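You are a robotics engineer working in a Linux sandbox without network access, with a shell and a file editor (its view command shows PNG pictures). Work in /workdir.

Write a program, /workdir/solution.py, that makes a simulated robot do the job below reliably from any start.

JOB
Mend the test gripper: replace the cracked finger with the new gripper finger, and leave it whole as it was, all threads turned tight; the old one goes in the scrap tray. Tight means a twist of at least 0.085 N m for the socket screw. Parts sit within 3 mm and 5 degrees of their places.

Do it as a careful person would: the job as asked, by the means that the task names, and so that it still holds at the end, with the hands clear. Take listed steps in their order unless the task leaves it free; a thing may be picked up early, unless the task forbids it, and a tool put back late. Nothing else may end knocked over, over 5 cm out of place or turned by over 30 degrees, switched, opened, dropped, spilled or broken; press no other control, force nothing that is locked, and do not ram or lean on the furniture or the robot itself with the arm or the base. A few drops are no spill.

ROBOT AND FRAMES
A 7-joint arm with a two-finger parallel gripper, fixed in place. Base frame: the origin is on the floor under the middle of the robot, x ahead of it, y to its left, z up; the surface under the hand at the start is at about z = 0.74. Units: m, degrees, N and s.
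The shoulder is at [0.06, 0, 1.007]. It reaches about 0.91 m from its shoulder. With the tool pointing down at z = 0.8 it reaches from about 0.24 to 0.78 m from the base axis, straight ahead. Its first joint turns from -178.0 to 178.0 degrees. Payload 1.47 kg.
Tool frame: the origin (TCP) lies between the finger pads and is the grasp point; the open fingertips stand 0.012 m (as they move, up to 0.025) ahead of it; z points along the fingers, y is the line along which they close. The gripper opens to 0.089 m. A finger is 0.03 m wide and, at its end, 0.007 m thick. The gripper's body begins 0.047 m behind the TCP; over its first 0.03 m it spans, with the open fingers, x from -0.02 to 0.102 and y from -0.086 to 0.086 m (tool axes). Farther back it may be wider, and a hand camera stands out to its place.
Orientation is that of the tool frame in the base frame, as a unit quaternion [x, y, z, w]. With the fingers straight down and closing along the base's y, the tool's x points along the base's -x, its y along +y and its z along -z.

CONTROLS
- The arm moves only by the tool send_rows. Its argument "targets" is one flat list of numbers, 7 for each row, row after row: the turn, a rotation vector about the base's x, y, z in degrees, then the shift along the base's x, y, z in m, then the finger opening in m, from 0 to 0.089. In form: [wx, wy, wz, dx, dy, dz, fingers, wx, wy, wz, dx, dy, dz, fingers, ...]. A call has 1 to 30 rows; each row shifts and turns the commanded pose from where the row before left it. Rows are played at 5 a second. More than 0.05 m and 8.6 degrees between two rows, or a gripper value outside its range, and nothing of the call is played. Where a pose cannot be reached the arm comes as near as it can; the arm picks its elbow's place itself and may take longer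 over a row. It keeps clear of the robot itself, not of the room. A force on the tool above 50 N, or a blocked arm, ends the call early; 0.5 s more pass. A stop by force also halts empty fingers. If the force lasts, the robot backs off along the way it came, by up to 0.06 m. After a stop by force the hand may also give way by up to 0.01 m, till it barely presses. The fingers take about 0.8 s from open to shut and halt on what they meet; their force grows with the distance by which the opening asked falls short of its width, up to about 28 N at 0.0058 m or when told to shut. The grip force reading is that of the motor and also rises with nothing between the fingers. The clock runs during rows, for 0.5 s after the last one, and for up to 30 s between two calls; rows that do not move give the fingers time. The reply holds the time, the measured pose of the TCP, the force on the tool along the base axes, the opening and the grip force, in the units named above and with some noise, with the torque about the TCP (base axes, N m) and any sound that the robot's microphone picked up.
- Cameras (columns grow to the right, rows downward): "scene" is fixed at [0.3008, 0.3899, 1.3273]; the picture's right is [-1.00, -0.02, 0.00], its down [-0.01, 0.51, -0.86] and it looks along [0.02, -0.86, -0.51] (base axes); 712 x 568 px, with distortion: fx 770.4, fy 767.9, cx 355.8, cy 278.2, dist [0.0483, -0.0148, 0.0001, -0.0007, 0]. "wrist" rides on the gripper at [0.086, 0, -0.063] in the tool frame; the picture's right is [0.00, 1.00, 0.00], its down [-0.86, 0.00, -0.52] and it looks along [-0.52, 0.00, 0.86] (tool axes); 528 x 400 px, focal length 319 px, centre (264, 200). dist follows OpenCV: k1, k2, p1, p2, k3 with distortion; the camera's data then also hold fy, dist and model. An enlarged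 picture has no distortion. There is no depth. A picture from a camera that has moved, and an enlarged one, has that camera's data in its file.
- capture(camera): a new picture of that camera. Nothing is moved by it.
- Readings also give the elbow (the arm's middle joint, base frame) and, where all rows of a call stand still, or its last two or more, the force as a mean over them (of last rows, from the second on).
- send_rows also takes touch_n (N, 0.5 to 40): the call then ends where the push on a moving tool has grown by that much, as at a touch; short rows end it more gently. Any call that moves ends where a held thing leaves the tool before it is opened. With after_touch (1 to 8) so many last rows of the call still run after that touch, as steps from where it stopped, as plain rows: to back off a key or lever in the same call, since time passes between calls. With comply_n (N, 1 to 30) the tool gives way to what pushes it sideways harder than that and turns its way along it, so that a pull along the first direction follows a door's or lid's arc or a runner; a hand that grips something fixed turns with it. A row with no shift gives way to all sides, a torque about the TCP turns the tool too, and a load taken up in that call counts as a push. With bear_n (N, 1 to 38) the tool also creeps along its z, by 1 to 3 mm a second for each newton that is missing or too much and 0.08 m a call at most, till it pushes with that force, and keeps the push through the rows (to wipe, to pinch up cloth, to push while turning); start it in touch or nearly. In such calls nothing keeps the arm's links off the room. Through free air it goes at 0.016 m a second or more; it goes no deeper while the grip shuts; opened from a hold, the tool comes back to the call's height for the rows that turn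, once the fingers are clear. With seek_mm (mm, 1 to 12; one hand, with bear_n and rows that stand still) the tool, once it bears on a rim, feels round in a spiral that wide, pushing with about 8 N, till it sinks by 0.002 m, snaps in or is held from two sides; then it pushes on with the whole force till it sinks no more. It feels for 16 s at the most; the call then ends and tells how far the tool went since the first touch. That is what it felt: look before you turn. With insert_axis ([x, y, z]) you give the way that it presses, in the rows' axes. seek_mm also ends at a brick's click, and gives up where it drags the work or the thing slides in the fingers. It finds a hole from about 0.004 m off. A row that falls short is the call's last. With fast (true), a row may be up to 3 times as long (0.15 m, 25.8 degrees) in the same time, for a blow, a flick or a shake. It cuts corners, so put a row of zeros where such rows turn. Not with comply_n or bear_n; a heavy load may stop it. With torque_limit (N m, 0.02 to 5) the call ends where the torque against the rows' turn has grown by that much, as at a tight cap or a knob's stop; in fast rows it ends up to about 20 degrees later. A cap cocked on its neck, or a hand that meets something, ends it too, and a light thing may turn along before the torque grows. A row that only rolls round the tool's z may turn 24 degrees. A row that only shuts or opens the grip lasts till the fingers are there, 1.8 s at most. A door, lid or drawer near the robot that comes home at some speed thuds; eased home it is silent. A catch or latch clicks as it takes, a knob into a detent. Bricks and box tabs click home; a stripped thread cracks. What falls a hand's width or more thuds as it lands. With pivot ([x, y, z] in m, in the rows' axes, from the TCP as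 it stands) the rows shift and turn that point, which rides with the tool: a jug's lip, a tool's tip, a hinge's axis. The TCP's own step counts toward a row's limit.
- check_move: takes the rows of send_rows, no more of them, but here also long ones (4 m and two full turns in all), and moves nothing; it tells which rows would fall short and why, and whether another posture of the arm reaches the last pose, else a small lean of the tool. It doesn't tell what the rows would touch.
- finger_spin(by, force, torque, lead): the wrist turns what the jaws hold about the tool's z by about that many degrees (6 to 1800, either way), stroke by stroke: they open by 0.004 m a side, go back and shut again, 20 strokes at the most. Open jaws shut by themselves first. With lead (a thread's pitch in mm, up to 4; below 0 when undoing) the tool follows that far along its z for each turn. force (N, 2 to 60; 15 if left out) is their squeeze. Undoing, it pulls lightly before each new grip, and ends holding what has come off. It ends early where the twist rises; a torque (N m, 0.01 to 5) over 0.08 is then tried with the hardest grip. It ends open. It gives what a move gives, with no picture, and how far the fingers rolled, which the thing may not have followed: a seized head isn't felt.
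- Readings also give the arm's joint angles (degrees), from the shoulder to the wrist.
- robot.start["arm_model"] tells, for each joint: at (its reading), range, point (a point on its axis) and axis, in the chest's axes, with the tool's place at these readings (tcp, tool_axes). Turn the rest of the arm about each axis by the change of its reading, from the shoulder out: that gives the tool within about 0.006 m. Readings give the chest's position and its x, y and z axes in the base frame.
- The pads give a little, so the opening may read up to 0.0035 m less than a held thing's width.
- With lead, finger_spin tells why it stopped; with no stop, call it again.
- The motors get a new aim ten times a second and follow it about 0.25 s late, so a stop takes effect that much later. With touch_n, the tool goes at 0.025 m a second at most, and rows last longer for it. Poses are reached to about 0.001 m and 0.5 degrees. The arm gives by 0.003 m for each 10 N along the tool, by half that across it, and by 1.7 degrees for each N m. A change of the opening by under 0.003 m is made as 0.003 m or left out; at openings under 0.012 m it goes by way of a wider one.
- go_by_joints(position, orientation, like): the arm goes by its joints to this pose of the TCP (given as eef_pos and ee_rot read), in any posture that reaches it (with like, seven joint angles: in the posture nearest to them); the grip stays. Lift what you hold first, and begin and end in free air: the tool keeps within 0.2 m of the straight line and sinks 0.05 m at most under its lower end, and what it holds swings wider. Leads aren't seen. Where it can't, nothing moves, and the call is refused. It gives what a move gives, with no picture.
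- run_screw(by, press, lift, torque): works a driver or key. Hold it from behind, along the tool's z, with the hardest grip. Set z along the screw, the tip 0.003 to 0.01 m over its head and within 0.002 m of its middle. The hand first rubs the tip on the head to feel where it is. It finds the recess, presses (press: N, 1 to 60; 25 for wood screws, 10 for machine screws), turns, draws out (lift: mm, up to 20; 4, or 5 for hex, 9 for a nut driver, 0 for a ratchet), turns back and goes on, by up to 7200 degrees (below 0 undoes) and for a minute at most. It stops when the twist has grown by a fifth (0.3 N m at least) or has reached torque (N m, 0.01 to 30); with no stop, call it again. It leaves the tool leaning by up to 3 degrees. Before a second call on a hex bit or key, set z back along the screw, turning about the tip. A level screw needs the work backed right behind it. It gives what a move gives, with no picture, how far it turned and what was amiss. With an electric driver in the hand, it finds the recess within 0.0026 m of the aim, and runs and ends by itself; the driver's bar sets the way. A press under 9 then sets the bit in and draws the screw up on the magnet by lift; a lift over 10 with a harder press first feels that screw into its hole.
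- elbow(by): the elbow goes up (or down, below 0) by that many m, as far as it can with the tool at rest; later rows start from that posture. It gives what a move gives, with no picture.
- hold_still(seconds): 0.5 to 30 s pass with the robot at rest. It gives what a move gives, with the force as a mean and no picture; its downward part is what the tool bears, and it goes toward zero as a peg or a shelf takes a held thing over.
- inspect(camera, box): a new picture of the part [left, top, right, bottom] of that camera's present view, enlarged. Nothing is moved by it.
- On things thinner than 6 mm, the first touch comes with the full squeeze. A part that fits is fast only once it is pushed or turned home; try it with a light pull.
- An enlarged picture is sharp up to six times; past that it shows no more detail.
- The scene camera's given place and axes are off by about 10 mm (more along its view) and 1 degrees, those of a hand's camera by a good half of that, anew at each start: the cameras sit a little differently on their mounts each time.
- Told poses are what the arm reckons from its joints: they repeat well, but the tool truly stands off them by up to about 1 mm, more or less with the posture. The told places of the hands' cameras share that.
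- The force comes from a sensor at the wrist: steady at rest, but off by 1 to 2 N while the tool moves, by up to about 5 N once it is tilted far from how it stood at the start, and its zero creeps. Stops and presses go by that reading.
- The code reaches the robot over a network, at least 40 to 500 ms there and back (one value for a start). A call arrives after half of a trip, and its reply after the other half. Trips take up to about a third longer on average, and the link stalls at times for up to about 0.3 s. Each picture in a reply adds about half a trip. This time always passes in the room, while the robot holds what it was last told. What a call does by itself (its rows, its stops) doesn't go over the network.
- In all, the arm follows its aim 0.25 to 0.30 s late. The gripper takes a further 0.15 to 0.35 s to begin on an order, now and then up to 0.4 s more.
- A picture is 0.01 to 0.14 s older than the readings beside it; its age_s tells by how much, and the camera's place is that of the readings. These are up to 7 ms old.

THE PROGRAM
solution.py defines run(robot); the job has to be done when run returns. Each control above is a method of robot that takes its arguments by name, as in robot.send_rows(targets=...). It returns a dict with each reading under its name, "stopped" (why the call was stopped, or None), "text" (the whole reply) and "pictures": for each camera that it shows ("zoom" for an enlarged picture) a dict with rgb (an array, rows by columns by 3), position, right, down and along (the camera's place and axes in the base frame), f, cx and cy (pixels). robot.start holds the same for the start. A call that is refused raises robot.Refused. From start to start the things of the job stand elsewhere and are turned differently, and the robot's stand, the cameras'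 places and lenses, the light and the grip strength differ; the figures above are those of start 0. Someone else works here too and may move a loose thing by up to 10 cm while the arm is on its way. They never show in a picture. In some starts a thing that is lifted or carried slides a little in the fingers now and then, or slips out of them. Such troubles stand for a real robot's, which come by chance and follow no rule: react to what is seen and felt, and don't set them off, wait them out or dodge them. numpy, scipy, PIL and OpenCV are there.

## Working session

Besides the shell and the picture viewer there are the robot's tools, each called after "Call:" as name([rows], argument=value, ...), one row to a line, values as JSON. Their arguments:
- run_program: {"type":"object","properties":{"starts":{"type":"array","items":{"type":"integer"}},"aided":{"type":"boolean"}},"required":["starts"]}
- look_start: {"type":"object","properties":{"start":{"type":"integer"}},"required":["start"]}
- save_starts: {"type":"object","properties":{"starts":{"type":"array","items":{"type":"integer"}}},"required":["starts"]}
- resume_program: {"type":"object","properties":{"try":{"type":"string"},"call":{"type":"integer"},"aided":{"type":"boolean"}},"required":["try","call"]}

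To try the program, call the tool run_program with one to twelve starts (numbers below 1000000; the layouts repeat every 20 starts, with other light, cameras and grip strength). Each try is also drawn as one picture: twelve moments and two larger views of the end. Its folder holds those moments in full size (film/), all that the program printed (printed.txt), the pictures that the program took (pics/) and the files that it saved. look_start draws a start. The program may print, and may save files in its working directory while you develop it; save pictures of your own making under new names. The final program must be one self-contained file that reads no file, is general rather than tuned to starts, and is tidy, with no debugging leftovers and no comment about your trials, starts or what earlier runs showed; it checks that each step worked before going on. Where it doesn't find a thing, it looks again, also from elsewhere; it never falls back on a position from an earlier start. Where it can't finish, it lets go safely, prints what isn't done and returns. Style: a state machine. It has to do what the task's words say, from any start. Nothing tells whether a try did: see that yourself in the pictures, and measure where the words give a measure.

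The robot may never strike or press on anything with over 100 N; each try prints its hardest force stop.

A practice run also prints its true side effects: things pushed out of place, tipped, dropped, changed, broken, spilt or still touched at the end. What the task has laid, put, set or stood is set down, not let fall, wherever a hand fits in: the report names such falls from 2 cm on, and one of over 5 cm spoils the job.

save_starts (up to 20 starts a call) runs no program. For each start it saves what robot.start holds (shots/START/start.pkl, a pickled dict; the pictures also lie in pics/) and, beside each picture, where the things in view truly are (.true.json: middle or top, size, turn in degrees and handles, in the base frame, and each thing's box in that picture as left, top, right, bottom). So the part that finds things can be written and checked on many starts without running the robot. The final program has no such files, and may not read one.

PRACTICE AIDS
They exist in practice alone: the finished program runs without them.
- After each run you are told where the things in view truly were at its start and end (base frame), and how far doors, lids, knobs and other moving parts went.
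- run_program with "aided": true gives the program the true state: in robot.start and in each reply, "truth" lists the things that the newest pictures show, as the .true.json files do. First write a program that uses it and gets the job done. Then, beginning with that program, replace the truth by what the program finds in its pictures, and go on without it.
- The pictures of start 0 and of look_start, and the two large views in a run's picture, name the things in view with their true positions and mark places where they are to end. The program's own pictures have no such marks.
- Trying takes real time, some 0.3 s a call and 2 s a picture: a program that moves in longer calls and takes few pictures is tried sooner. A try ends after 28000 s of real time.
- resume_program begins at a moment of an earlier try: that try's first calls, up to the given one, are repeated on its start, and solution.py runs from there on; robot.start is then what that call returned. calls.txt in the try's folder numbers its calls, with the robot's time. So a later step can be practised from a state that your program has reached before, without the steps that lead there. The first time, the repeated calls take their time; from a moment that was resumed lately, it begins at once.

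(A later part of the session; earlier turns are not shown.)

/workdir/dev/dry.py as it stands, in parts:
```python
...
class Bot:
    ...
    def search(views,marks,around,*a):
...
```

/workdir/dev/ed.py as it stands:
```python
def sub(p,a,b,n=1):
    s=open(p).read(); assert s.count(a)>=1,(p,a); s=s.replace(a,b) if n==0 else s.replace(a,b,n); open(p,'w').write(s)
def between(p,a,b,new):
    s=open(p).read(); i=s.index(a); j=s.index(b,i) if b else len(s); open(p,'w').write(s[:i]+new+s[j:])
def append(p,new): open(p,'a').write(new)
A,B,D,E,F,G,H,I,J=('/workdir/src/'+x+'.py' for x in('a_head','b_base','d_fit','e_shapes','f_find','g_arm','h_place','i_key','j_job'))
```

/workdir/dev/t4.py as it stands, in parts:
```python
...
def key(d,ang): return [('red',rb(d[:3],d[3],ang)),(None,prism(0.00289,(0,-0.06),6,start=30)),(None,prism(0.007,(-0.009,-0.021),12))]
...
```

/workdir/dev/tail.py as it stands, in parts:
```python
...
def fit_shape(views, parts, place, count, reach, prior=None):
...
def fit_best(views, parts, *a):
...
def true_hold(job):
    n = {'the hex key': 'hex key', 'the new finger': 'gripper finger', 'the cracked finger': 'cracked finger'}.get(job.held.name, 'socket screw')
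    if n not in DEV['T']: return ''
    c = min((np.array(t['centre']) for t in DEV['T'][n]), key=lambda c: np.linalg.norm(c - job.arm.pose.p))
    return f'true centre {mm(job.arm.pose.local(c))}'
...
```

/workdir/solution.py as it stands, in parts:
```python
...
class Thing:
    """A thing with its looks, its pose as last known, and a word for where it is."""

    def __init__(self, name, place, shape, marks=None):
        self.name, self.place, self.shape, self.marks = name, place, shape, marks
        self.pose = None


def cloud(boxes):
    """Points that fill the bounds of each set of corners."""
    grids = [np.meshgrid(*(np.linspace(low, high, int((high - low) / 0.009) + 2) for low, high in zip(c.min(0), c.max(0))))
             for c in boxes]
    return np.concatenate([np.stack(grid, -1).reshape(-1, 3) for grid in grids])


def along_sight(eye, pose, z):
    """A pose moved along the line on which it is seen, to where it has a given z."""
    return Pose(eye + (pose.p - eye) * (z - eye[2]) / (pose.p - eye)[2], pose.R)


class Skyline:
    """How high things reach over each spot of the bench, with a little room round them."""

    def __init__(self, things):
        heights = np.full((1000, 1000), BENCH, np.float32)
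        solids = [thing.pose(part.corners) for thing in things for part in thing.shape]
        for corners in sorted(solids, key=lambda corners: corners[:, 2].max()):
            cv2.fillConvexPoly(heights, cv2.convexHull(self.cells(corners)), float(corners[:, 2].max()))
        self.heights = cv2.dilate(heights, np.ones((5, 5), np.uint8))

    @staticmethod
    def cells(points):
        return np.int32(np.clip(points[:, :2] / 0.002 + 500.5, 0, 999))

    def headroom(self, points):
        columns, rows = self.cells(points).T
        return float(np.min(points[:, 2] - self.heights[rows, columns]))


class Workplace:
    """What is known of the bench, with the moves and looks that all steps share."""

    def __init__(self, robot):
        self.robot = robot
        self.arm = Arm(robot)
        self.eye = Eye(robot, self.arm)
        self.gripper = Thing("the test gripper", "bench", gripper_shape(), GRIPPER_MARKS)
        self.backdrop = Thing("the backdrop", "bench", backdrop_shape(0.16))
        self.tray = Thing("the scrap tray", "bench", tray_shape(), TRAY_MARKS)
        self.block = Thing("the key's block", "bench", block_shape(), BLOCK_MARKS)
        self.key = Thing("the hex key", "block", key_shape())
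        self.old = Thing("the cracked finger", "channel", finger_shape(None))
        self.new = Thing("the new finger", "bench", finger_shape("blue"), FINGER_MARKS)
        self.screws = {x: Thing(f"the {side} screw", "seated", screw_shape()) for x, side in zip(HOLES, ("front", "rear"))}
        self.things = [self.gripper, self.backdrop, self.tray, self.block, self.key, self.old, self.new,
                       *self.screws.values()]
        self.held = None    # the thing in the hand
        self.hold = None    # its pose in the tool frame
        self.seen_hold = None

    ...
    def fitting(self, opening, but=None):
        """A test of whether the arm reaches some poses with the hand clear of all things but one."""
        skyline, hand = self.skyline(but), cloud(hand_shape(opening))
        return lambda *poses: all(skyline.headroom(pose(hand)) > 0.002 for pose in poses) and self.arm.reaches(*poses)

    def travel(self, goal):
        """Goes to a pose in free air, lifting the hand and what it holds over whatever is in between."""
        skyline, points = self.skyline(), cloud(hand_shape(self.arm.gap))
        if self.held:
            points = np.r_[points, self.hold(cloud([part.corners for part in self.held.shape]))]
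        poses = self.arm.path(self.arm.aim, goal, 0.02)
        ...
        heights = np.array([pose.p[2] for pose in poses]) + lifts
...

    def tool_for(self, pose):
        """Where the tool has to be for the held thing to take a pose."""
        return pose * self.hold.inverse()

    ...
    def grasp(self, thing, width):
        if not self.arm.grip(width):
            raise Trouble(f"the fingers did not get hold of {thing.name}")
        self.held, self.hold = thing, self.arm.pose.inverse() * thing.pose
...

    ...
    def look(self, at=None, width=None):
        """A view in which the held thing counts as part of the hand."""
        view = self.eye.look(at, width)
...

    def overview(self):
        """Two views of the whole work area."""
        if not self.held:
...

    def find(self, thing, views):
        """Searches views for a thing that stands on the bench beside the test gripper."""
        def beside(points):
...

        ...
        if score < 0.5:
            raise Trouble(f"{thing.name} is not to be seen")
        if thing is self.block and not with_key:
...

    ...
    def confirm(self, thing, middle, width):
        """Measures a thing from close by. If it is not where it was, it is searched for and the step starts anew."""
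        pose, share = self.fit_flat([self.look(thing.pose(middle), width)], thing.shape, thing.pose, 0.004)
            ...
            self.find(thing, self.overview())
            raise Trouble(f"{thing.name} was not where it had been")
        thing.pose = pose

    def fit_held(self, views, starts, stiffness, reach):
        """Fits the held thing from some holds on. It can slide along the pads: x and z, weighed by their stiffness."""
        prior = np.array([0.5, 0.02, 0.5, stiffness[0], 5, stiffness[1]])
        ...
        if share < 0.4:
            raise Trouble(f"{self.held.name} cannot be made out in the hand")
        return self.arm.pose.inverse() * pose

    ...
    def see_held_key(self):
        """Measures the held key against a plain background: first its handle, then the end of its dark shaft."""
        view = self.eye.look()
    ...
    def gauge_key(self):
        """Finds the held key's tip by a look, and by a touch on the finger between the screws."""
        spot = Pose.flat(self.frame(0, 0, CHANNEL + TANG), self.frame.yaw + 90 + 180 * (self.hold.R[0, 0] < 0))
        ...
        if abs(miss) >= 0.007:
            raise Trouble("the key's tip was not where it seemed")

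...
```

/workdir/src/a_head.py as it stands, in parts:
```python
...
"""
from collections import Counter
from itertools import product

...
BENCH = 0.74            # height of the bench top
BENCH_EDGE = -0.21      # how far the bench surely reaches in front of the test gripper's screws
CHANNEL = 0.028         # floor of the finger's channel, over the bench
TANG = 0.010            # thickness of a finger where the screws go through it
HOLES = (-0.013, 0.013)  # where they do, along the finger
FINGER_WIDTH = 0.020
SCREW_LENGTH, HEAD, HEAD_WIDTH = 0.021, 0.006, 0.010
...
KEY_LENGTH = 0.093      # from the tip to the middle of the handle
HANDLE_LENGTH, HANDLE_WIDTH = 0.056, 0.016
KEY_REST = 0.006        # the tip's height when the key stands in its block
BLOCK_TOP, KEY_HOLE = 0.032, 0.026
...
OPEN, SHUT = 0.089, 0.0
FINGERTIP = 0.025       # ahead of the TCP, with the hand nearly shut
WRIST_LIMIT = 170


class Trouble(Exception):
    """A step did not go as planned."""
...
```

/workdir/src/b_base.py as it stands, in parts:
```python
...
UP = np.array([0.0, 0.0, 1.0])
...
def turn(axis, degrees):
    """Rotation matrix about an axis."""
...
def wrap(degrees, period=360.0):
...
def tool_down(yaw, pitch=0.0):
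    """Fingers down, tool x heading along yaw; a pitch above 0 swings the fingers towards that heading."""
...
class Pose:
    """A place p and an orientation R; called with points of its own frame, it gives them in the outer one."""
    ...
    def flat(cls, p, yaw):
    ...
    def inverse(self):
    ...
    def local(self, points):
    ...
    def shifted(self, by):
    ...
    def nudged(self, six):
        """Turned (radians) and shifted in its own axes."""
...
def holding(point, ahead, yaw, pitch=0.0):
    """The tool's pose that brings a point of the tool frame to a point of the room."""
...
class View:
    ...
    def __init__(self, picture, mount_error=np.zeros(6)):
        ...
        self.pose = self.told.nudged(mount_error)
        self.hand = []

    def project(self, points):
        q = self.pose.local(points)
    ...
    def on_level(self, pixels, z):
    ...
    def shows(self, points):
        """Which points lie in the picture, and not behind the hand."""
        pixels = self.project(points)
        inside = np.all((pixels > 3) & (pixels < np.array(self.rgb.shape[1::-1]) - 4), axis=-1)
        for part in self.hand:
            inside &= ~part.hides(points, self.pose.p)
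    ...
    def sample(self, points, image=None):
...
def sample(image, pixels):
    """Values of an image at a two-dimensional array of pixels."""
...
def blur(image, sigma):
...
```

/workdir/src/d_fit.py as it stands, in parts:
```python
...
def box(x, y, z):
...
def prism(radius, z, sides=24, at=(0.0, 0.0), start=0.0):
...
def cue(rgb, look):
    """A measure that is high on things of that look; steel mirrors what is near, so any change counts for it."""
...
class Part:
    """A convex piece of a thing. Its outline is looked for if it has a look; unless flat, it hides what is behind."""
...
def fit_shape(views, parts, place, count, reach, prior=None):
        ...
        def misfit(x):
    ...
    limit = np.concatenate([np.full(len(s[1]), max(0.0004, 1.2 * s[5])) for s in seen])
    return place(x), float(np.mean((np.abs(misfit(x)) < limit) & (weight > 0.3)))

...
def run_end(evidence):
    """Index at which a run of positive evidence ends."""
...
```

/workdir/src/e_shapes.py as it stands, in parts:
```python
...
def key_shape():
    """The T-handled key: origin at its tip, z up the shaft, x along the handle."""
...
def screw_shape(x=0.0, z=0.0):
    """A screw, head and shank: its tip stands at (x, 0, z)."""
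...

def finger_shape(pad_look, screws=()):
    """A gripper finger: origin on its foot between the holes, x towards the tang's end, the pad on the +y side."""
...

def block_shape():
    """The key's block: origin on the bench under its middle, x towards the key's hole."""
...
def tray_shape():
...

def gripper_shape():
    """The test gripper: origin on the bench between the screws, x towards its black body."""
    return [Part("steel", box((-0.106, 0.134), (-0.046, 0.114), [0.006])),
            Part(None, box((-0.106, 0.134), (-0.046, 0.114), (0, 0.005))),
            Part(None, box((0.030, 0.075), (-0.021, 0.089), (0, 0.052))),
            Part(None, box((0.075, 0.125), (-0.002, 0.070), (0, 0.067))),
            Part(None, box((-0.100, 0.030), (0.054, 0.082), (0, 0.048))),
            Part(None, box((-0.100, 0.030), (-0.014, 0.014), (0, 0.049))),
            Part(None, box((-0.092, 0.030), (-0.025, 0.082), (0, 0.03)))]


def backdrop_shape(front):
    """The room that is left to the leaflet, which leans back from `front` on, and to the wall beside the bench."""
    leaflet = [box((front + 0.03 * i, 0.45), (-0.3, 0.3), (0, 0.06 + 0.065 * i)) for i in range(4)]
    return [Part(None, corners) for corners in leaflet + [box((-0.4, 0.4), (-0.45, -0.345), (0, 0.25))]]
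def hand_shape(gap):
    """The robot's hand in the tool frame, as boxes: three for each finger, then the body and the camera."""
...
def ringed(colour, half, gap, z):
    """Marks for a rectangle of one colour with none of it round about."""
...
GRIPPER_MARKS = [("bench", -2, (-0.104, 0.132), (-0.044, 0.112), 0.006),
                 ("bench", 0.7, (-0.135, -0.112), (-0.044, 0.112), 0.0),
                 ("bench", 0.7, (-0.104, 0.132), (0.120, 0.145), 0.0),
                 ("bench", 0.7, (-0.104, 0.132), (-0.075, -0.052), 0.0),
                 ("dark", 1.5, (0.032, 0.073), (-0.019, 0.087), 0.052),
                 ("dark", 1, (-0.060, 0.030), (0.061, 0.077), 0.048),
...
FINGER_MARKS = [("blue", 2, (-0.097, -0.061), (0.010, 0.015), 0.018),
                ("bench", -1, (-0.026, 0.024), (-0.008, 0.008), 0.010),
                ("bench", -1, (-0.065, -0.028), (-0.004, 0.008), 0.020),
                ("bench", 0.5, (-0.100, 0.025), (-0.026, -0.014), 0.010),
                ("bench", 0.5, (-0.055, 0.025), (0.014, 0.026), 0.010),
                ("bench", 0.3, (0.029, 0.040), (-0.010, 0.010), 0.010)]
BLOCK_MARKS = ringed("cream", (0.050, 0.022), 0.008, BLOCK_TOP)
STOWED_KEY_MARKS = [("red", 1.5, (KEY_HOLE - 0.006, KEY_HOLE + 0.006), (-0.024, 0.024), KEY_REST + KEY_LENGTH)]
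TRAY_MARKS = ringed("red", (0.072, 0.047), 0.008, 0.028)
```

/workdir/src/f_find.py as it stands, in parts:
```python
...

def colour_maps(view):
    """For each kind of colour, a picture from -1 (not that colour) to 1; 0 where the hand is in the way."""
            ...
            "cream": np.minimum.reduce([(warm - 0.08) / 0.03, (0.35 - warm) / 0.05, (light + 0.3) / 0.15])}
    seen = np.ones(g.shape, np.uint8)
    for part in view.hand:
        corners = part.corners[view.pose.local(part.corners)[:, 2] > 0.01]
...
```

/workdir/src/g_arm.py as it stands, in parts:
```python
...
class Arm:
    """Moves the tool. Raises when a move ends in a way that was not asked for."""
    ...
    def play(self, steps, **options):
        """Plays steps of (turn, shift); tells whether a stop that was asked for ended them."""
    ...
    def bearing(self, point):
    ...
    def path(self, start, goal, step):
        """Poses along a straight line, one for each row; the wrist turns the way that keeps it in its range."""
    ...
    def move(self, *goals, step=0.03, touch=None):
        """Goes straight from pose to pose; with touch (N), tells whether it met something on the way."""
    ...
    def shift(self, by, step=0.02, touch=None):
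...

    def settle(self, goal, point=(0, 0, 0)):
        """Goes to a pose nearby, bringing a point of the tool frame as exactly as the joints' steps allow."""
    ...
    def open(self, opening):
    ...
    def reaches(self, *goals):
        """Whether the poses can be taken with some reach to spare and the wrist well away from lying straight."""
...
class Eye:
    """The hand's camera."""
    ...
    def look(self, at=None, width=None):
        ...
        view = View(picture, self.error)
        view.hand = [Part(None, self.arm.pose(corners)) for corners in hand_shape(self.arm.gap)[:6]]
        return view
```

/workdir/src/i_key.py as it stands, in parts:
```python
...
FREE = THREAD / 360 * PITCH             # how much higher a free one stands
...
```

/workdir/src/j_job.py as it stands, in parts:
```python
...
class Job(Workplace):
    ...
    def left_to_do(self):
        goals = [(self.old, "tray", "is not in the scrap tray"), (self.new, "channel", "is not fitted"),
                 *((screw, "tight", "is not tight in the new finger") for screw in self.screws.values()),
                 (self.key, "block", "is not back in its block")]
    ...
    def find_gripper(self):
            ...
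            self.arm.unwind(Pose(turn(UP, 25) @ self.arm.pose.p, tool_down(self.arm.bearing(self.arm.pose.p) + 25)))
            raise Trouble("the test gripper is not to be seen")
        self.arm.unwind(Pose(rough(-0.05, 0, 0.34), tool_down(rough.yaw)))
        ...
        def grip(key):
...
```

View /workdir/dev/m.png

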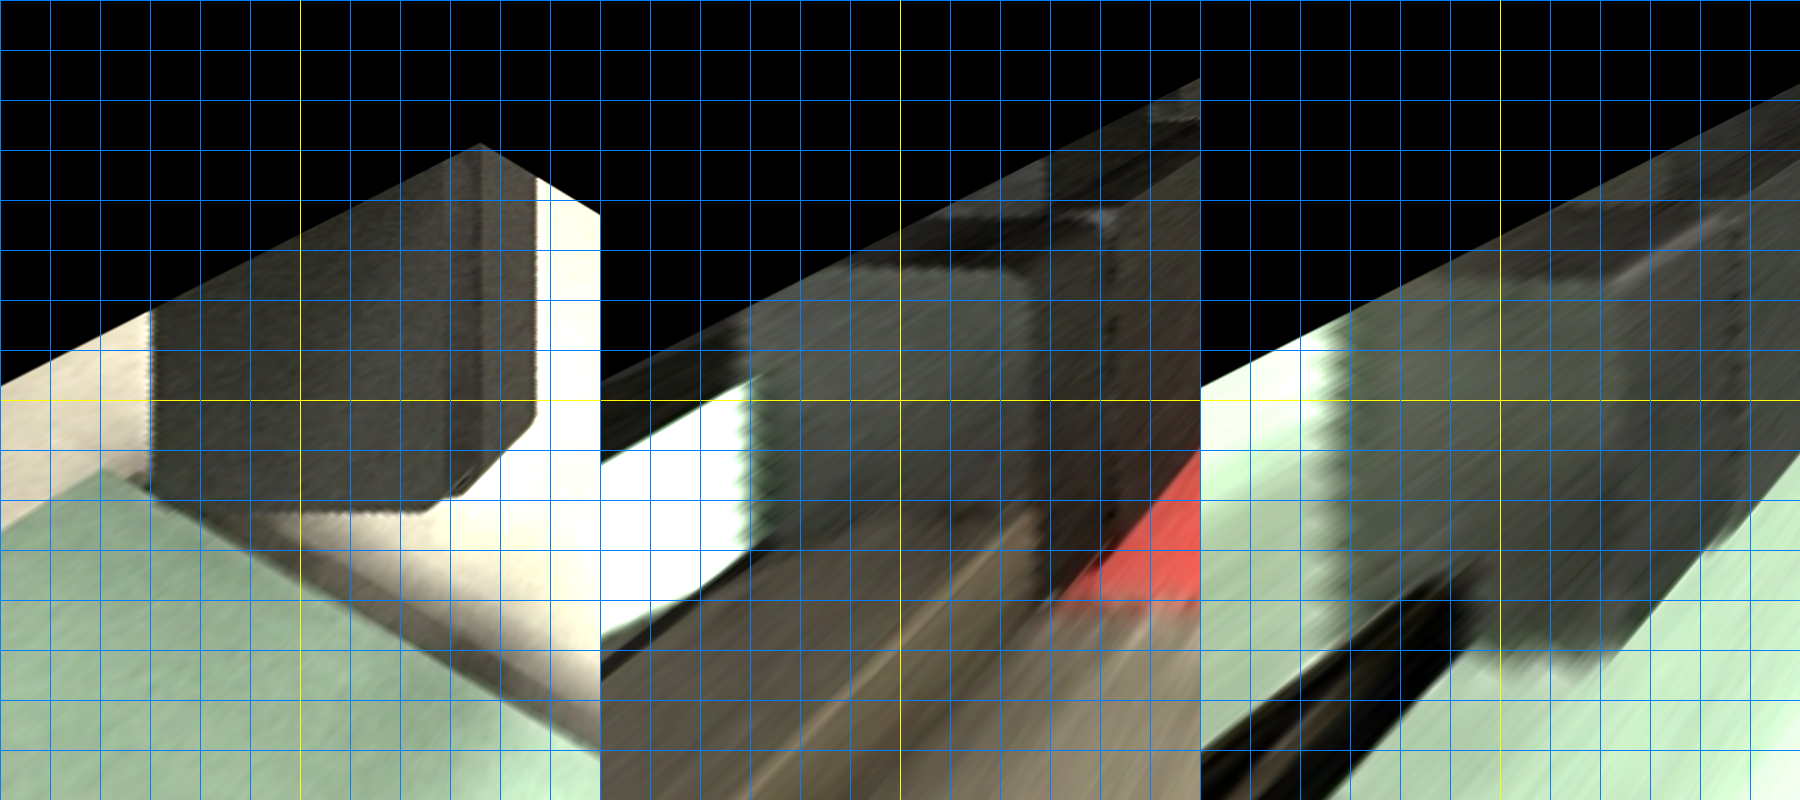

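```bash
cd /workdir; cp -r src dev/src_015
python3 - <<'E'
exec(open('/workdir/dev/ed.py').read())
sub(A,'from collections import Counter\n','from collections import Counter, namedtuple\n')
sub(A,'HANDLE_LENGTH, HANDLE_WIDTH = 0.056, 0.016\n','HANDLE_LENGTH, HANDLE_WIDTH, SHAFT_WIDTH = 0.056, 0.016, 0.005\n')
sub(A,'WRIST_LIMIT = 170\n','''PAD = 0.015             # half the width of a pad
PLAY = 0.015            # how much wider than a thing the hand opens for it
HOVER = 0.011           # a held thing stays this far over things until it is lowered by feel
WRIST_LIMIT = 170
''')
sub(B,'''        self.hand = []

''','''        self.screens = []       # solids that hide what is behind them
        self.earlier = None     # an earlier view from the same place

''')
sub(B,'"""Which points lie in the picture, and not behind the hand."""','"""Which points lie in the picture, and not behind a screen."""')
sub(B,'for part in self.hand:','for part in self.screens:')
sub(D,'return place(x), float(np.mean((np.abs(misfit(x)) < limit) & (weight > 0.3)))','return place(x), np.sum((np.abs(misfit(x)) < limit) & (weight > 0.3)) / max(len(limit), 60)')
between(E,'def finger_shape','def block_shape','''def finger_shape(pad_look, screws=(), hang=0.0):
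    """A gripper finger: origin on its foot between the holes, x towards the tang's end, the pad on the +y side."""
    plan = [(-0.027, -0.0098), (-0.040, -0.0098), (-0.0993, 0.0045), (-0.0993, 0.0098), (-0.027, 0.0098)]
    parts = [Part(None, box((-0.027, 0.025), (-0.01, 0.01), (0, TANG))),
             Part(None, [(x, y, z) for x, y in plan for z in (0, 0.02)]),
             Part("steel", box((-0.027, 0.0248), (-0.0098, 0.0098), [TANG])),
             Part("steel", box([0.025], (-0.0098, 0.0098), (0.0003, TANG))),
             Part("steel", [(x, y, 0.02) for x, y in plan]),
             Part(pad_look, box((-0.098, -0.060), (0.0098, 0.0148), (0.001, 0.019)))]
    for x in HOLES:
        parts += screw_shape(x, -hang) if x in screws else [Part("steel", prism(0.0034, [TANG], at=(x, 0)))]
    return parts


''')
between(E,'def gripper_shape','def backdrop_shape','''def gripper_shape():
    """The test gripper without the finger: origin on the bench between the screws, x towards its black body."""
    solids = [box((-0.106, 0.134), (-0.046, 0.114), (0, 0.005)),
              box((0.030, 0.075), (-0.021, 0.089), (0, 0.052)),
              box((0.075, 0.125), (-0.002, 0.070), (0, 0.067)),
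              box((-0.100, 0.030), (0.056, 0.080), (0.028, 0.048)),
              box((-0.025, 0.030), (-0.013, 0.013), (0, 0.028)),
              box((-0.003, 0.030), (-0.022, 0.092), (0, 0.014)),
              box((-0.091, -0.079), (-0.014, 0.082), (0, 0.028))]
    solids += [prism(0.005, (0, 0.014), 8, at) for at in product((-0.096, 0.124), (-0.036, 0.104))]
    return [Part("steel", box((-0.106, 0.134), (-0.046, 0.114), [0.006]))] + [Part(None, corners) for corners in solids]


''')
append(E,'''
# How a fallen thing is searched for: the colour and half size of the patch that it makes, the points of it that may be
# in the middle of that patch, the headings, tilts and rolls that it may have there, and how wide a view it needs.
Fall = namedtuple("Fall", "colour half middles yaws tilts rolls span")
KEY_FALL = Fall("red", (0.026, 0.007), [(0, 0, KEY_LENGTH)], [0], (0, -25, 25), range(0, 360, 12), 0.24)
SCREW_FALL = Fall("changed", (0.005, 0.005), [(0, 0, 0.012), (0, 0, 0.017)], range(0, 360, 30), [0], (0, 50, 85, 180), 0.06)
FINGER_FALL = Fall("changed", (0.055, 0.008), [(x, 0, 0.009) for x in (-0.035, -0.027, -0.043)], (0, 180),
                   (0, -14, 14), (0, 90, 180, 270), 0.2)
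''')
sub(F,'''    seen = np.ones(g.shape, np.uint8)
    for part in view.hand:''','''    if view.earlier:
        maps["changed"] = (difference(view, view.earlier) - 0.1) / 0.06
    seen = np.ones(g.shape, np.uint8)
    for part in view.screens:''')
sub(F,'def colour_maps(view):','''def difference(view, earlier):
    """How much each pixel differs from all near it in an earlier view, leaving out changes of the light."""
    rows, columns = np.indices(view.rgb.shape[:2])
    now = np.log(blur(view.rgb, 0.8) + 12)
    then = np.log(blur(earlier.sample(view.on_level(np.dstack([columns, rows]), BENCH + 0.01)), 0.8) + 12)
    now -= cv2.medianBlur(np.uint8(np.clip((now - then) * 100 + 128, 0, 255)), 51).astype(np.float32) / 100 - 1.28
    near = np.ones((3, 3), np.uint8)
    return np.maximum(now - cv2.dilate(then, near), cv2.erode(then, near) - now).max(-1)


def colour_maps(view):''')
sub(G,'view.hand = [','view.screens = [')
sub(G,'''    def settle(self, goal, point=(0, 0, 0)):''','''    def probe(self, aside, down):
        """Steps aside, goes down to a touch, and backs off it."""
        rows, still = int(down / 0.003) + 1, np.zeros(3)
        steps = [(still, aside)] + [(still, -down / rows * UP)] * rows + [(still, BACK_OFF * UP)]
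        return self.play(steps, touch_n=3, after_touch=1)

    def settle(self, goal, point=(0, 0, 0)):''')
sub(A,'WRIST_LIMIT = 170\n','BACK_OFF = 0.003\nWRIST_LIMIT = 170\n')
E
cat > src/h_place.py <<'E'

# ---------------------------------------------------------------- the things on the bench

# Spots round a hole at which a tip feels for it, the nearest first.
HOPS = [np.zeros(3)] + [radius * turn(UP, angle)[0] for radius, start in ((0.0016, 0), (0.0028, 30), (0.0034, 0))
                        for angle in start + np.array([0, 180, 60, 240, 120, 300])]


def first(candidates, test):
    return next((candidate for candidate in candidates if test(candidate)), None)


class Thing:
    """A thing with its looks, its pose as last known, and a word for where it is."""

    def __init__(self, name, place, shape, marks=None, fall=None):
        self.name, self.place, self.shape, self.marks, self.fall = name, place, shape, marks, fall
        self.pose = None
        self.lost_at = None     # where it left the hand
        self.ruled_out = []     # where it has been looked for in vain since

    @property
    def corners(self):
        return np.concatenate([part.corners for part in self.shape])

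    def solids(self, pose):
        return [Part(None, pose(part.corners)) for part in self.shape if part.walls is not None]

    def lying(self, point, yaw, roll):
        """Its pose when it lies rolled about its x axis, with its middle over a point and its foot level with that."""
        R = turn(UP, yaw) @ turn([1, 0, 0], roll)
        middle = R @ (self.corners.min(0) + self.corners.max(0)) / 2
        return Pose(point - [*middle[:2], (self.corners @ R[2]).min()], R)


def cloud(boxes):
    """Points that fill the bounds of each set of corners."""
    grids = [np.meshgrid(*(np.linspace(low, high, int((high - low) / 0.009) + 2) for low, high in zip(c.min(0), c.max(0))))
             for c in boxes]
    return np.concatenate([np.stack(grid, -1).reshape(-1, 3) for grid in grids])


def along_sight(eye, pose, z):
    """A pose moved along the line on which it is seen, to where it has a given z."""
    return Pose(eye + (pose.p - eye) * (z - eye[2]) / (pose.p - eye)[2], pose.R)


class Skyline:
    """How high things reach over each spot of the bench, with a little room round them."""

    def __init__(self, things):
        heights = np.full((1000, 1000), BENCH, np.float32)
        solids = [thing.pose(part.corners) for thing in things for part in thing.shape]
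        for corners in sorted(solids, key=lambda corners: corners[:, 2].max()):
            cv2.fillConvexPoly(heights, cv2.convexHull(self.cells(corners)), float(corners[:, 2].max()))
        self.heights = cv2.dilate(heights, np.ones((5, 5), np.uint8))

    @staticmethod
    def cells(points):
        return np.int32(np.clip(points[:, :2] / 0.002 + 500.5, 0, 999))

    def headroom(self, points):
        columns, rows = self.cells(points).T
        return float(np.min(points[:, 2] - self.heights[rows, columns]))


class Workplace:
    """What is known of the bench, with the moves and looks that all steps share."""

    def __init__(self, robot):
        self.robot = robot
        self.arm = Arm(robot)
        self.eye = Eye(robot, self.arm)
        self.gripper = Thing("the test gripper", "bench", gripper_shape(), GRIPPER_MARKS)
        self.backdrop = Thing("the backdrop", "bench", backdrop_shape(0.16))
        self.tray = Thing("the scrap tray", "bench", tray_shape(), TRAY_MARKS)
        self.block = Thing("the key's block", "bench", block_shape(), BLOCK_MARKS)
        self.key = Thing("the hex key", "block", key_shape(), fall=KEY_FALL)
        self.old = Thing("the cracked finger", "channel", finger_shape(None), fall=FINGER_FALL)
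        self.new = Thing("the new finger", "bench", finger_shape("blue"), FINGER_MARKS, FINGER_FALL)
        self.screws = {x: Thing(f"the {side} screw", "seated", screw_shape(), fall=SCREW_FALL)
                       for x, side in zip(HOLES, ("front", "rear"))}
        self.things = [self.gripper, self.backdrop, self.tray, self.block, self.key, self.old, self.new,
                       *self.screws.values()]
        self.held = None        # the thing in the hand
        self.hold = None        # its pose in the tool frame
        self.gauged = False     # whether a touch has just shown where the held key's tip is
        self.earlier = [None, None]

    @property
    def frame(self):
        return self.gripper.pose

    def others(self, but=None):
        return [t for t in self.things if t.pose is not None and t.place not in ("hand", "unknown") and t is not but]

    def screws_that_are(self, *places):
        return [x for x, screw in self.screws.items() if screw.place in places]

    # ---- moving

    def fitting(self, opening, but=None):
        """A test of whether the arm reaches some poses with the hand clear of all things but one."""
        skyline, hand = Skyline(self.others(but)), cloud(hand_shape(opening))
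        return lambda *poses: all(skyline.headroom(pose(hand)) > -0.002 for pose in poses) and self.arm.reaches(*poses)

    def route(self, goal):
        """Poses that lead to a goal: straight, or by way of an upright tool if the wrist cannot follow that."""
        start = self.arm.aim
        poses = self.arm.path(start, goal, 0.02)
        if min(start.R[2, 2], goal.R[2, 2]) < -0.85 and max(start.R[2, 2], goal.R[2, 2]) > -0.85 \
                or min(start.R[2, 2], goal.R[2, 2]) >= -0.85:
            if not self.arm.reaches(*poses[1:-1:2]):
                ways = [Pose((start.p + goal.p) / 2, tool_down(pose.yaw)) for pose in (start, goal)]
                poses = self.arm.path(start, ways[0], 0.02) + self.arm.path(*ways, 0.02) + self.arm.path(ways[1], goal, 0.02)
        return poses

    def travel(self, goal):
        """Goes to a pose in free air, lifting the hand and what it holds over whatever is in between."""
        skyline, points = Skyline(self.others()), cloud(hand_shape(self.arm.gap))
        if self.held:
            points = np.r_[points, self.hold(cloud([part.corners for part in self.held.shape]))]
        poses = self.route(goal)
        lifts = np.array([max(0.0, HOVER - 0.001 - skyline.headroom(pose(points))) for pose in poses])
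        heights = np.array([pose.p[2] for pose in poses]) + lifts
        heights = np.maximum.reduce([heights, np.r_[heights[1:], 0] * (np.r_[lifts[1:], 0] > 0),
                                     np.r_[0, heights[:-1]] * (np.r_[0, lifts[:-1]] > 0)])
        heights = np.minimum(np.maximum.accumulate(heights), np.maximum.accumulate(heights[::-1])[::-1])
        poses = [Pose([*pose.p[:2], z], pose.R) for pose, z in zip(poses, heights)] + [goal]
        self.arm.move(*poses)

    def tool_for(self, pose):
        """Where the tool has to be for the held thing to take a pose."""
        return pose * self.hold.inverse()

    def held_pose(self):
        return self.arm.pose * self.hold

    def grasp(self, thing, width):
        """Shuts the hand on a thing; the pads bring it to their middle and square it up."""
        if not self.arm.grip(width):
            thing.place = "unknown"
            self.arm.open(width + PLAY)
            raise Trouble(f"the fingers did not get hold of {thing.name}")
        hold = self.arm.pose.inverse() * thing.pose
        across = max(np.r_[hold.R.T, -hold.R.T], key=lambda axis: axis[1])
        self.hold = Pose(hold.p * [1, 0, 1], Rotation.from_rotvec(np.cross(across, [0, 1, 0])).as_matrix() @ hold.R)
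        self.held, self.gauged, thing.place = thing, False, "hand"
        thing.lost_at, thing.ruled_out = thing.pose.p, []

    def take(self, thing, grip, width):
        """Comes down on a thing by feel and grasps it."""
        self.arm.open(width + PLAY)
        self.travel(grip.shifted(0.04 * UP))
        self.arm.settle(grip.shifted(0.02 * UP))
        if self.arm.move(grip, step=0.004, touch=4):
            if self.arm.pose.p[2] > grip.p[2] + 0.003:
                thing.place = "unknown"
                raise Trouble(f"the fingers met something on their way to {thing.name}")
            self.arm.shift(0.001 * UP)
        self.grasp(thing, width)

    def lift(self, height, place):
        """Lifts the held thing by feel. If it is stuck it is left, and its place is named so."""
        thing = self.held
        if self.arm.shift(height * UP, step=0.005, touch=9):
            self.release(thing.pose, place)
            raise Trouble(f"{thing.name} is stuck")

    def release(self, pose, place="unknown"):
        """Lets go of the held thing, which should then have some pose, and draws the fingers back."""
        self.held.pose, self.held.place, self.held.lost_at = pose, place, pose.p
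        self.held = None
        self.arm.open(self.arm.gap + PLAY)
        self.arm.shift(-0.05 * self.arm.pose.R[:, 2])

    def lay(self, pose, rest=None):
        """Lowers the held thing by feel towards a pose, and lets go."""
        self.travel(self.tool_for(pose.shifted(0.02 * UP)))
        self.arm.shift(-0.035 * UP, step=0.003, touch=3)
        self.release(rest or pose)

    def settle(self, pose):
        self.arm.settle(self.tool_for(pose), self.hold.p)

    def probe(self, pose, under):
        """Lowers the held thing towards a pose and up to `under` below it; gives the height at which it touched."""
        way = pose.p - self.held_pose().p
        self.arm.probe(way * [1, 1, 0], under - way[2])
        return self.held_pose().p[2] - BACK_OFF - pose.p[2]

    def sink(self, mouth, depth, hops):
        """Lowers the held thing's tip into a hole, feeling round if it lands beside it; tells whether it went in."""
        self.settle(mouth.shifted(HOVER * UP))
        along, landed = turn(UP, self.arm.pose.yaw), 0.0
        for hop in HOPS[:hops]:
            level = self.probe(mouth.shifted(along @ hop), depth + 0.002)
            if level < max(-0.0025, landed - 0.006):
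                return True
            landed = level
        return False

    def free_spot(self, thing, hold, rolls, good):
        """The nearest free place where a thing can be laid from a hold, such that the pose it comes to rest in is good.

        rolls has pairs of the thing's roll when let go and at rest. Gives those two poses, or None.
        """
        fits, skyline = self.fitting(FINGER_WIDTH + PLAY, but=thing), Skyline(self.others(but=thing))
        body = cloud([np.r_[thing.corners - 0.01, thing.corners + 0.01]])
        spots = [(self.frame(x, y, 0), self.frame.yaw + yaw) for yaw in range(-180, 180, 30)
                 for x in np.arange(-0.17, 0.11, 0.03) for y in np.arange(-0.25, 0.2, 0.03)]
        spots.sort(key=lambda spot: np.linalg.norm(spot[0] - thing.pose.p) + 0.0003 * abs(wrap(spot[1] - thing.pose.yaw)))
        for roll, rest_roll in rolls:
            if (thing.lying(0.004 * UP, 0, roll) * hold.inverse())(np.concatenate(hand_shape(0.02)))[:, 2].min() < 0:
                continue
            for point, yaw in spots:
                rest = thing.lying(point, yaw, rest_roll)
                ground = rest(body) * [1, 1, 0] + (BENCH + 0.001) * UP
                if self.frame.local(ground)[:, 0].min() > BENCH_EDGE and skyline.headroom(ground) > 0:
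                    pose = thing.lying(point, yaw, roll)
                    if fits(*(pose.shifted(z * UP) * hold.inverse() for z in (0.004, 0.04))) and good(rest):
                        return pose, rest
        return None

    # ---- looking

    def look(self, at=None, width=None):
        """A view in which the held thing counts as part of the hand."""
        view = self.eye.look(at, width)
        if self.held:
            view.screens += self.held.solids(self.held_pose())
        return view

    def overview(self):
        """Two views of the whole work area."""
        if not self.held:
            self.arm.open(OPEN)
        views = []
        for side, earlier in zip((0.03, -0.14), self.earlier):
            self.travel(Pose(self.frame(-0.05, side, 0.31), tool_down(self.frame.yaw, 28)))
            views.append(self.look())
            views[-1].earlier = earlier
        return views

    def glance(self):
        """Looks over the bench, to find again what has been moved and to tell later what has changed."""
        self.earlier = [None, None]
        self.earlier = views = self.overview()
        for thing in (self.tray, self.block, self.new):
            if thing.place == "bench" and self.fit_flat(views, thing.shape, thing.pose, 0.003)[1] < 0.55:
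                self.find(thing, views)

    def find(self, thing, views):
        """Searches views for a thing that stands on the bench beside the test gripper."""
        def beside(points):
            return np.any(np.abs(self.frame.local(points)[..., :2] - [0.014, 0.034]) > [0.12, 0.08], axis=-1)

        with_key = thing is self.block and self.key.place == "block"
        rough, score = search(views, thing.marks + STOWED_KEY_MARKS * with_key, self.frame.p, 0.32, 0.0025, 360, beside)
        if score < 0.5:
            raise Trouble(f"{thing.name} is not to be seen")
        ways = [rough, Pose.flat(rough.p, rough.yaw + 180)] if thing is self.block and not with_key else [rough]
        self.put(thing, max((self.fit_flat(views, thing.shape, way, 0.005) for way in ways), key=lambda fit: fit[1])[0])
        if thing is self.block:
            self.backdrop.shape = backdrop_shape(max(0.16, self.frame.local(thing.pose.p)[0] + 0.06))

    def put(self, thing, pose):
        """Notes a new pose for a thing, and for what stands in it."""
        riders = [self.key] if thing is self.block else self.screws.values() if thing is self.new else []
        for rider in riders:
            if rider.place in ("block", "new finger", "parked"):
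                rider.pose = pose * thing.pose.inverse() * rider.pose if rider.pose else self.key_at_rest(pose)
        thing.pose = pose

    def key_at_rest(self, block):
        return Pose.flat(block(KEY_HOLE, 0, KEY_REST), self.frame.yaw + wrap(block.yaw + 90 - self.frame.yaw, 180))

    @staticmethod
    def fit_flat(views, shape, guess, reach):
        return fit_shape(views, shape, lambda x: guess.nudged([0, 0, x[0], x[1], x[2], 0]), 3, reach)

    def confirm(self, thing, middle, width):
        """Measures a thing from close by. If it is not where it was, it is searched for and the step starts anew."""
        pose, share = self.fit_flat([self.look(thing.pose(middle), width)], thing.shape, thing.pose, 0.004)
        if share < 0.55:
            self.find(thing, self.overview())
            raise Trouble(f"{thing.name} was not where it had been")
        self.put(thing, pose)

    def view_from(self, side, point, width):
        """A close view of a point, from the left (+1) or the right (-1)."""
        stances = [holding(point, (0.01, 0, 0.13), self.arm.bearing(point) + side * yaw, pitch)
                   for yaw, pitch in ((60, 0), (40, 0), (70, 20), (40, 20), (20, 30), (10, 45))]
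        self.travel(first(stances, self.fitting(OPEN)) or stances[-1])
        return self.look(point, width)

    def spot(self, thing):
        """Searches the bench for the patch that a fallen thing makes, first near where it was lost."""
        def allowed(points):
            apart = [np.linalg.norm(points[..., :2] - point[:2], axis=-1) > 0.012 for point in barred]
            in_tray = np.all(np.abs(self.tray.pose.local(points)[..., :2]) < (0.085, 0.06), axis=-1)
            return np.all(apart + [~in_tray | (thing is self.old)], axis=0)

        views, fall = self.overview(), thing.fall
        barred = thing.ruled_out + [other.pose(fall.middles[0]) for other in self.others() if other.fall is fall]
        for radius in (0.09, 0.3):
            finds = [(*search(views, ringed(fall.colour, fall.half, 0.007, z), thing.lost_at, radius, 0.0025, 180, allowed), z)
                     for z in np.arange(0.006, 0.13 if thing is self.key else 0.065, 0.008)]
            patch, score, z = max(finds, key=lambda find: find[1])
            if score > 0.55:
                return patch.shifted(z * UP)
        thing.ruled_out = []
        raise Trouble(f"{thing.name} is not to be seen")

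    def locate(self, thing):
        """Measures a thing in whatever pose: where it should be, or else wherever it shows on the bench."""
        fall = thing.fall
        patch = self.spot(thing) if thing.ruled_out else Pose.flat(thing.pose(fall.middles[0]), thing.pose.yaw)
        self.arm.open(OPEN)
        views = [self.view_from(side, patch.p, fall.span) for side in sorted((1, -1), key=lambda side: side * self.arm.wrist)]
        for view, other in product(views, self.others(but=self.tray)):
            view.screens += other.solids(other.pose)

        def fit(starts):
            return fit_best(views, thing.shape, [start.nudged for start in starts], 6, 0.004)

        pose, share = fit([thing.pose])
        if share < 0.7:
            turns = [patch.R @ turn(UP, yaw) @ turn([0, 1, 0], tilt) @ turn([1, 0, 0], roll)
                     for yaw, tilt, roll in product(fall.yaws, fall.tilts, fall.rolls)]
            starts = [Pose(patch.p - R @ middle, R) for R in turns for middle in fall.middles]
            pose, share = fit([pose] + [start for start in starts if start(thing.corners)[:, 2].min() > BENCH - 0.015])
        if share < 0.55:
            thing.ruled_out.append(patch.p)
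            raise Trouble(f"{thing.name} is not where it seemed to be")
        self.put(thing, pose)
        thing.ruled_out = []

    # ---- looking at what the hand holds

    def fit_held(self, views, starts, stiffness, reach):
        """Fits the held thing from some holds on. It can slide along the pads: x and z, weighed by their stiffness."""
        prior = np.array([0.5, 0.02, 0.5, stiffness[0], 0.5, stiffness[1]])
        places = [lambda x, start=start: self.arm.pose.nudged(x) * start for start in starts]
        pose, share = fit_best(views, self.held.shape, places, 6, reach, lambda x: prior * x)
        if share < 0.4:
            raise Trouble(f"{self.held.name} cannot be made out in the hand")
        return self.arm.pose.inverse() * pose

    def slid(self, slides):
        """The hold after each of some slides (x, z, turn)."""
        return [Pose([x, 0, z], turn([0, 1, 0], angle)) * self.hold for x, z, angle in slides]

    def see_held_key(self):
        """Measures the held key against a plain background: first its handle, then the end of its dark shaft."""
        view, hold = self.eye.look(), self.hold
        down = -self.arm.pose.R[2]
        edge = hold(0, 0, KEY_LENGTH - 0.0078) + 0.0268 * hold.R[:, 0] * np.sign(hold.R[0, 0])
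        slides = np.arange(-0.015, 0.035, 0.0001)
        slide = slides[run_end(cue(view.sample(self.arm.pose(edge + slides[None, :, None] * down)), "red")[0] - 0.5)]
        hold = hold.shifted(slide * down * (abs(slide) > 0.002))
        handle = Pose(hold(0, 0, KEY_LENGTH), np.eye(3))
        holds = [handle * Pose(np.zeros(3), turn([0, 1, 0], a)) * handle.inverse() * hold for a in np.arange(-20, 20, 0.1)]
        tips = np.array([hold.p for hold in holds]) + np.array([[[0, y, 0]] for y in (0, -0.006, 0.006)])
        dark = cue(view.sample(self.arm.pose(tips)), "dark")
        shaft = np.clip(dark[0] - dark[1:].max(0), 0, 0.4)
        hold = holds[40 + np.correlate(shaft, np.repeat([1, -1], 40)).argmax()]
        self.hold = self.fit_held([view, self.eye.look(self.arm.pose(hold.p), 0.05)], [hold], (2, 2), 0.002)

    def gauge_key(self, yaw):
        """Finds the held key's tip by a look, and by a touch on the finger between the screws."""
        skyline, disc = Skyline(self.others()), prism(0.012, [0.001], 8)
        grounds = [self.frame(x, y, 0) for y in (-0.068, -0.09) for x in (0, 0.025, -0.025, 0.05, -0.05, 0.075)]
        ground = first(grounds, lambda point: skyline.headroom(point + disc) > 0)
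        sight = self.tool_for(Pose.flat(np.zeros(3), yaw))(self.eye.mount.p)
        self.travel(self.tool_for(Pose.flat((grounds[0] if ground is None else ground) + sight * 0.068 / sight[2], yaw)))
        self.see_held_key()
        spot = Pose.flat(self.frame(0, 0, CHANNEL + TANG), yaw)
        self.travel(self.tool_for(spot.shifted((HEAD + FREE + HOVER) * UP)))
        miss = self.probe(spot, 0.012)
        if miss > 0.0025 or miss < -0.005:
            self.hold = self.arm.pose.inverse() * self.held_pose().shifted(-miss * UP * (miss > 0))
            raise Trouble("the key's tip was not where it seemed")
        self.hold = self.arm.pose.inverse() * along_sight(self.eye.pose.p, self.held_pose(), spot.p[2] + BACK_OFF)
E
```

```text
(no output)
```

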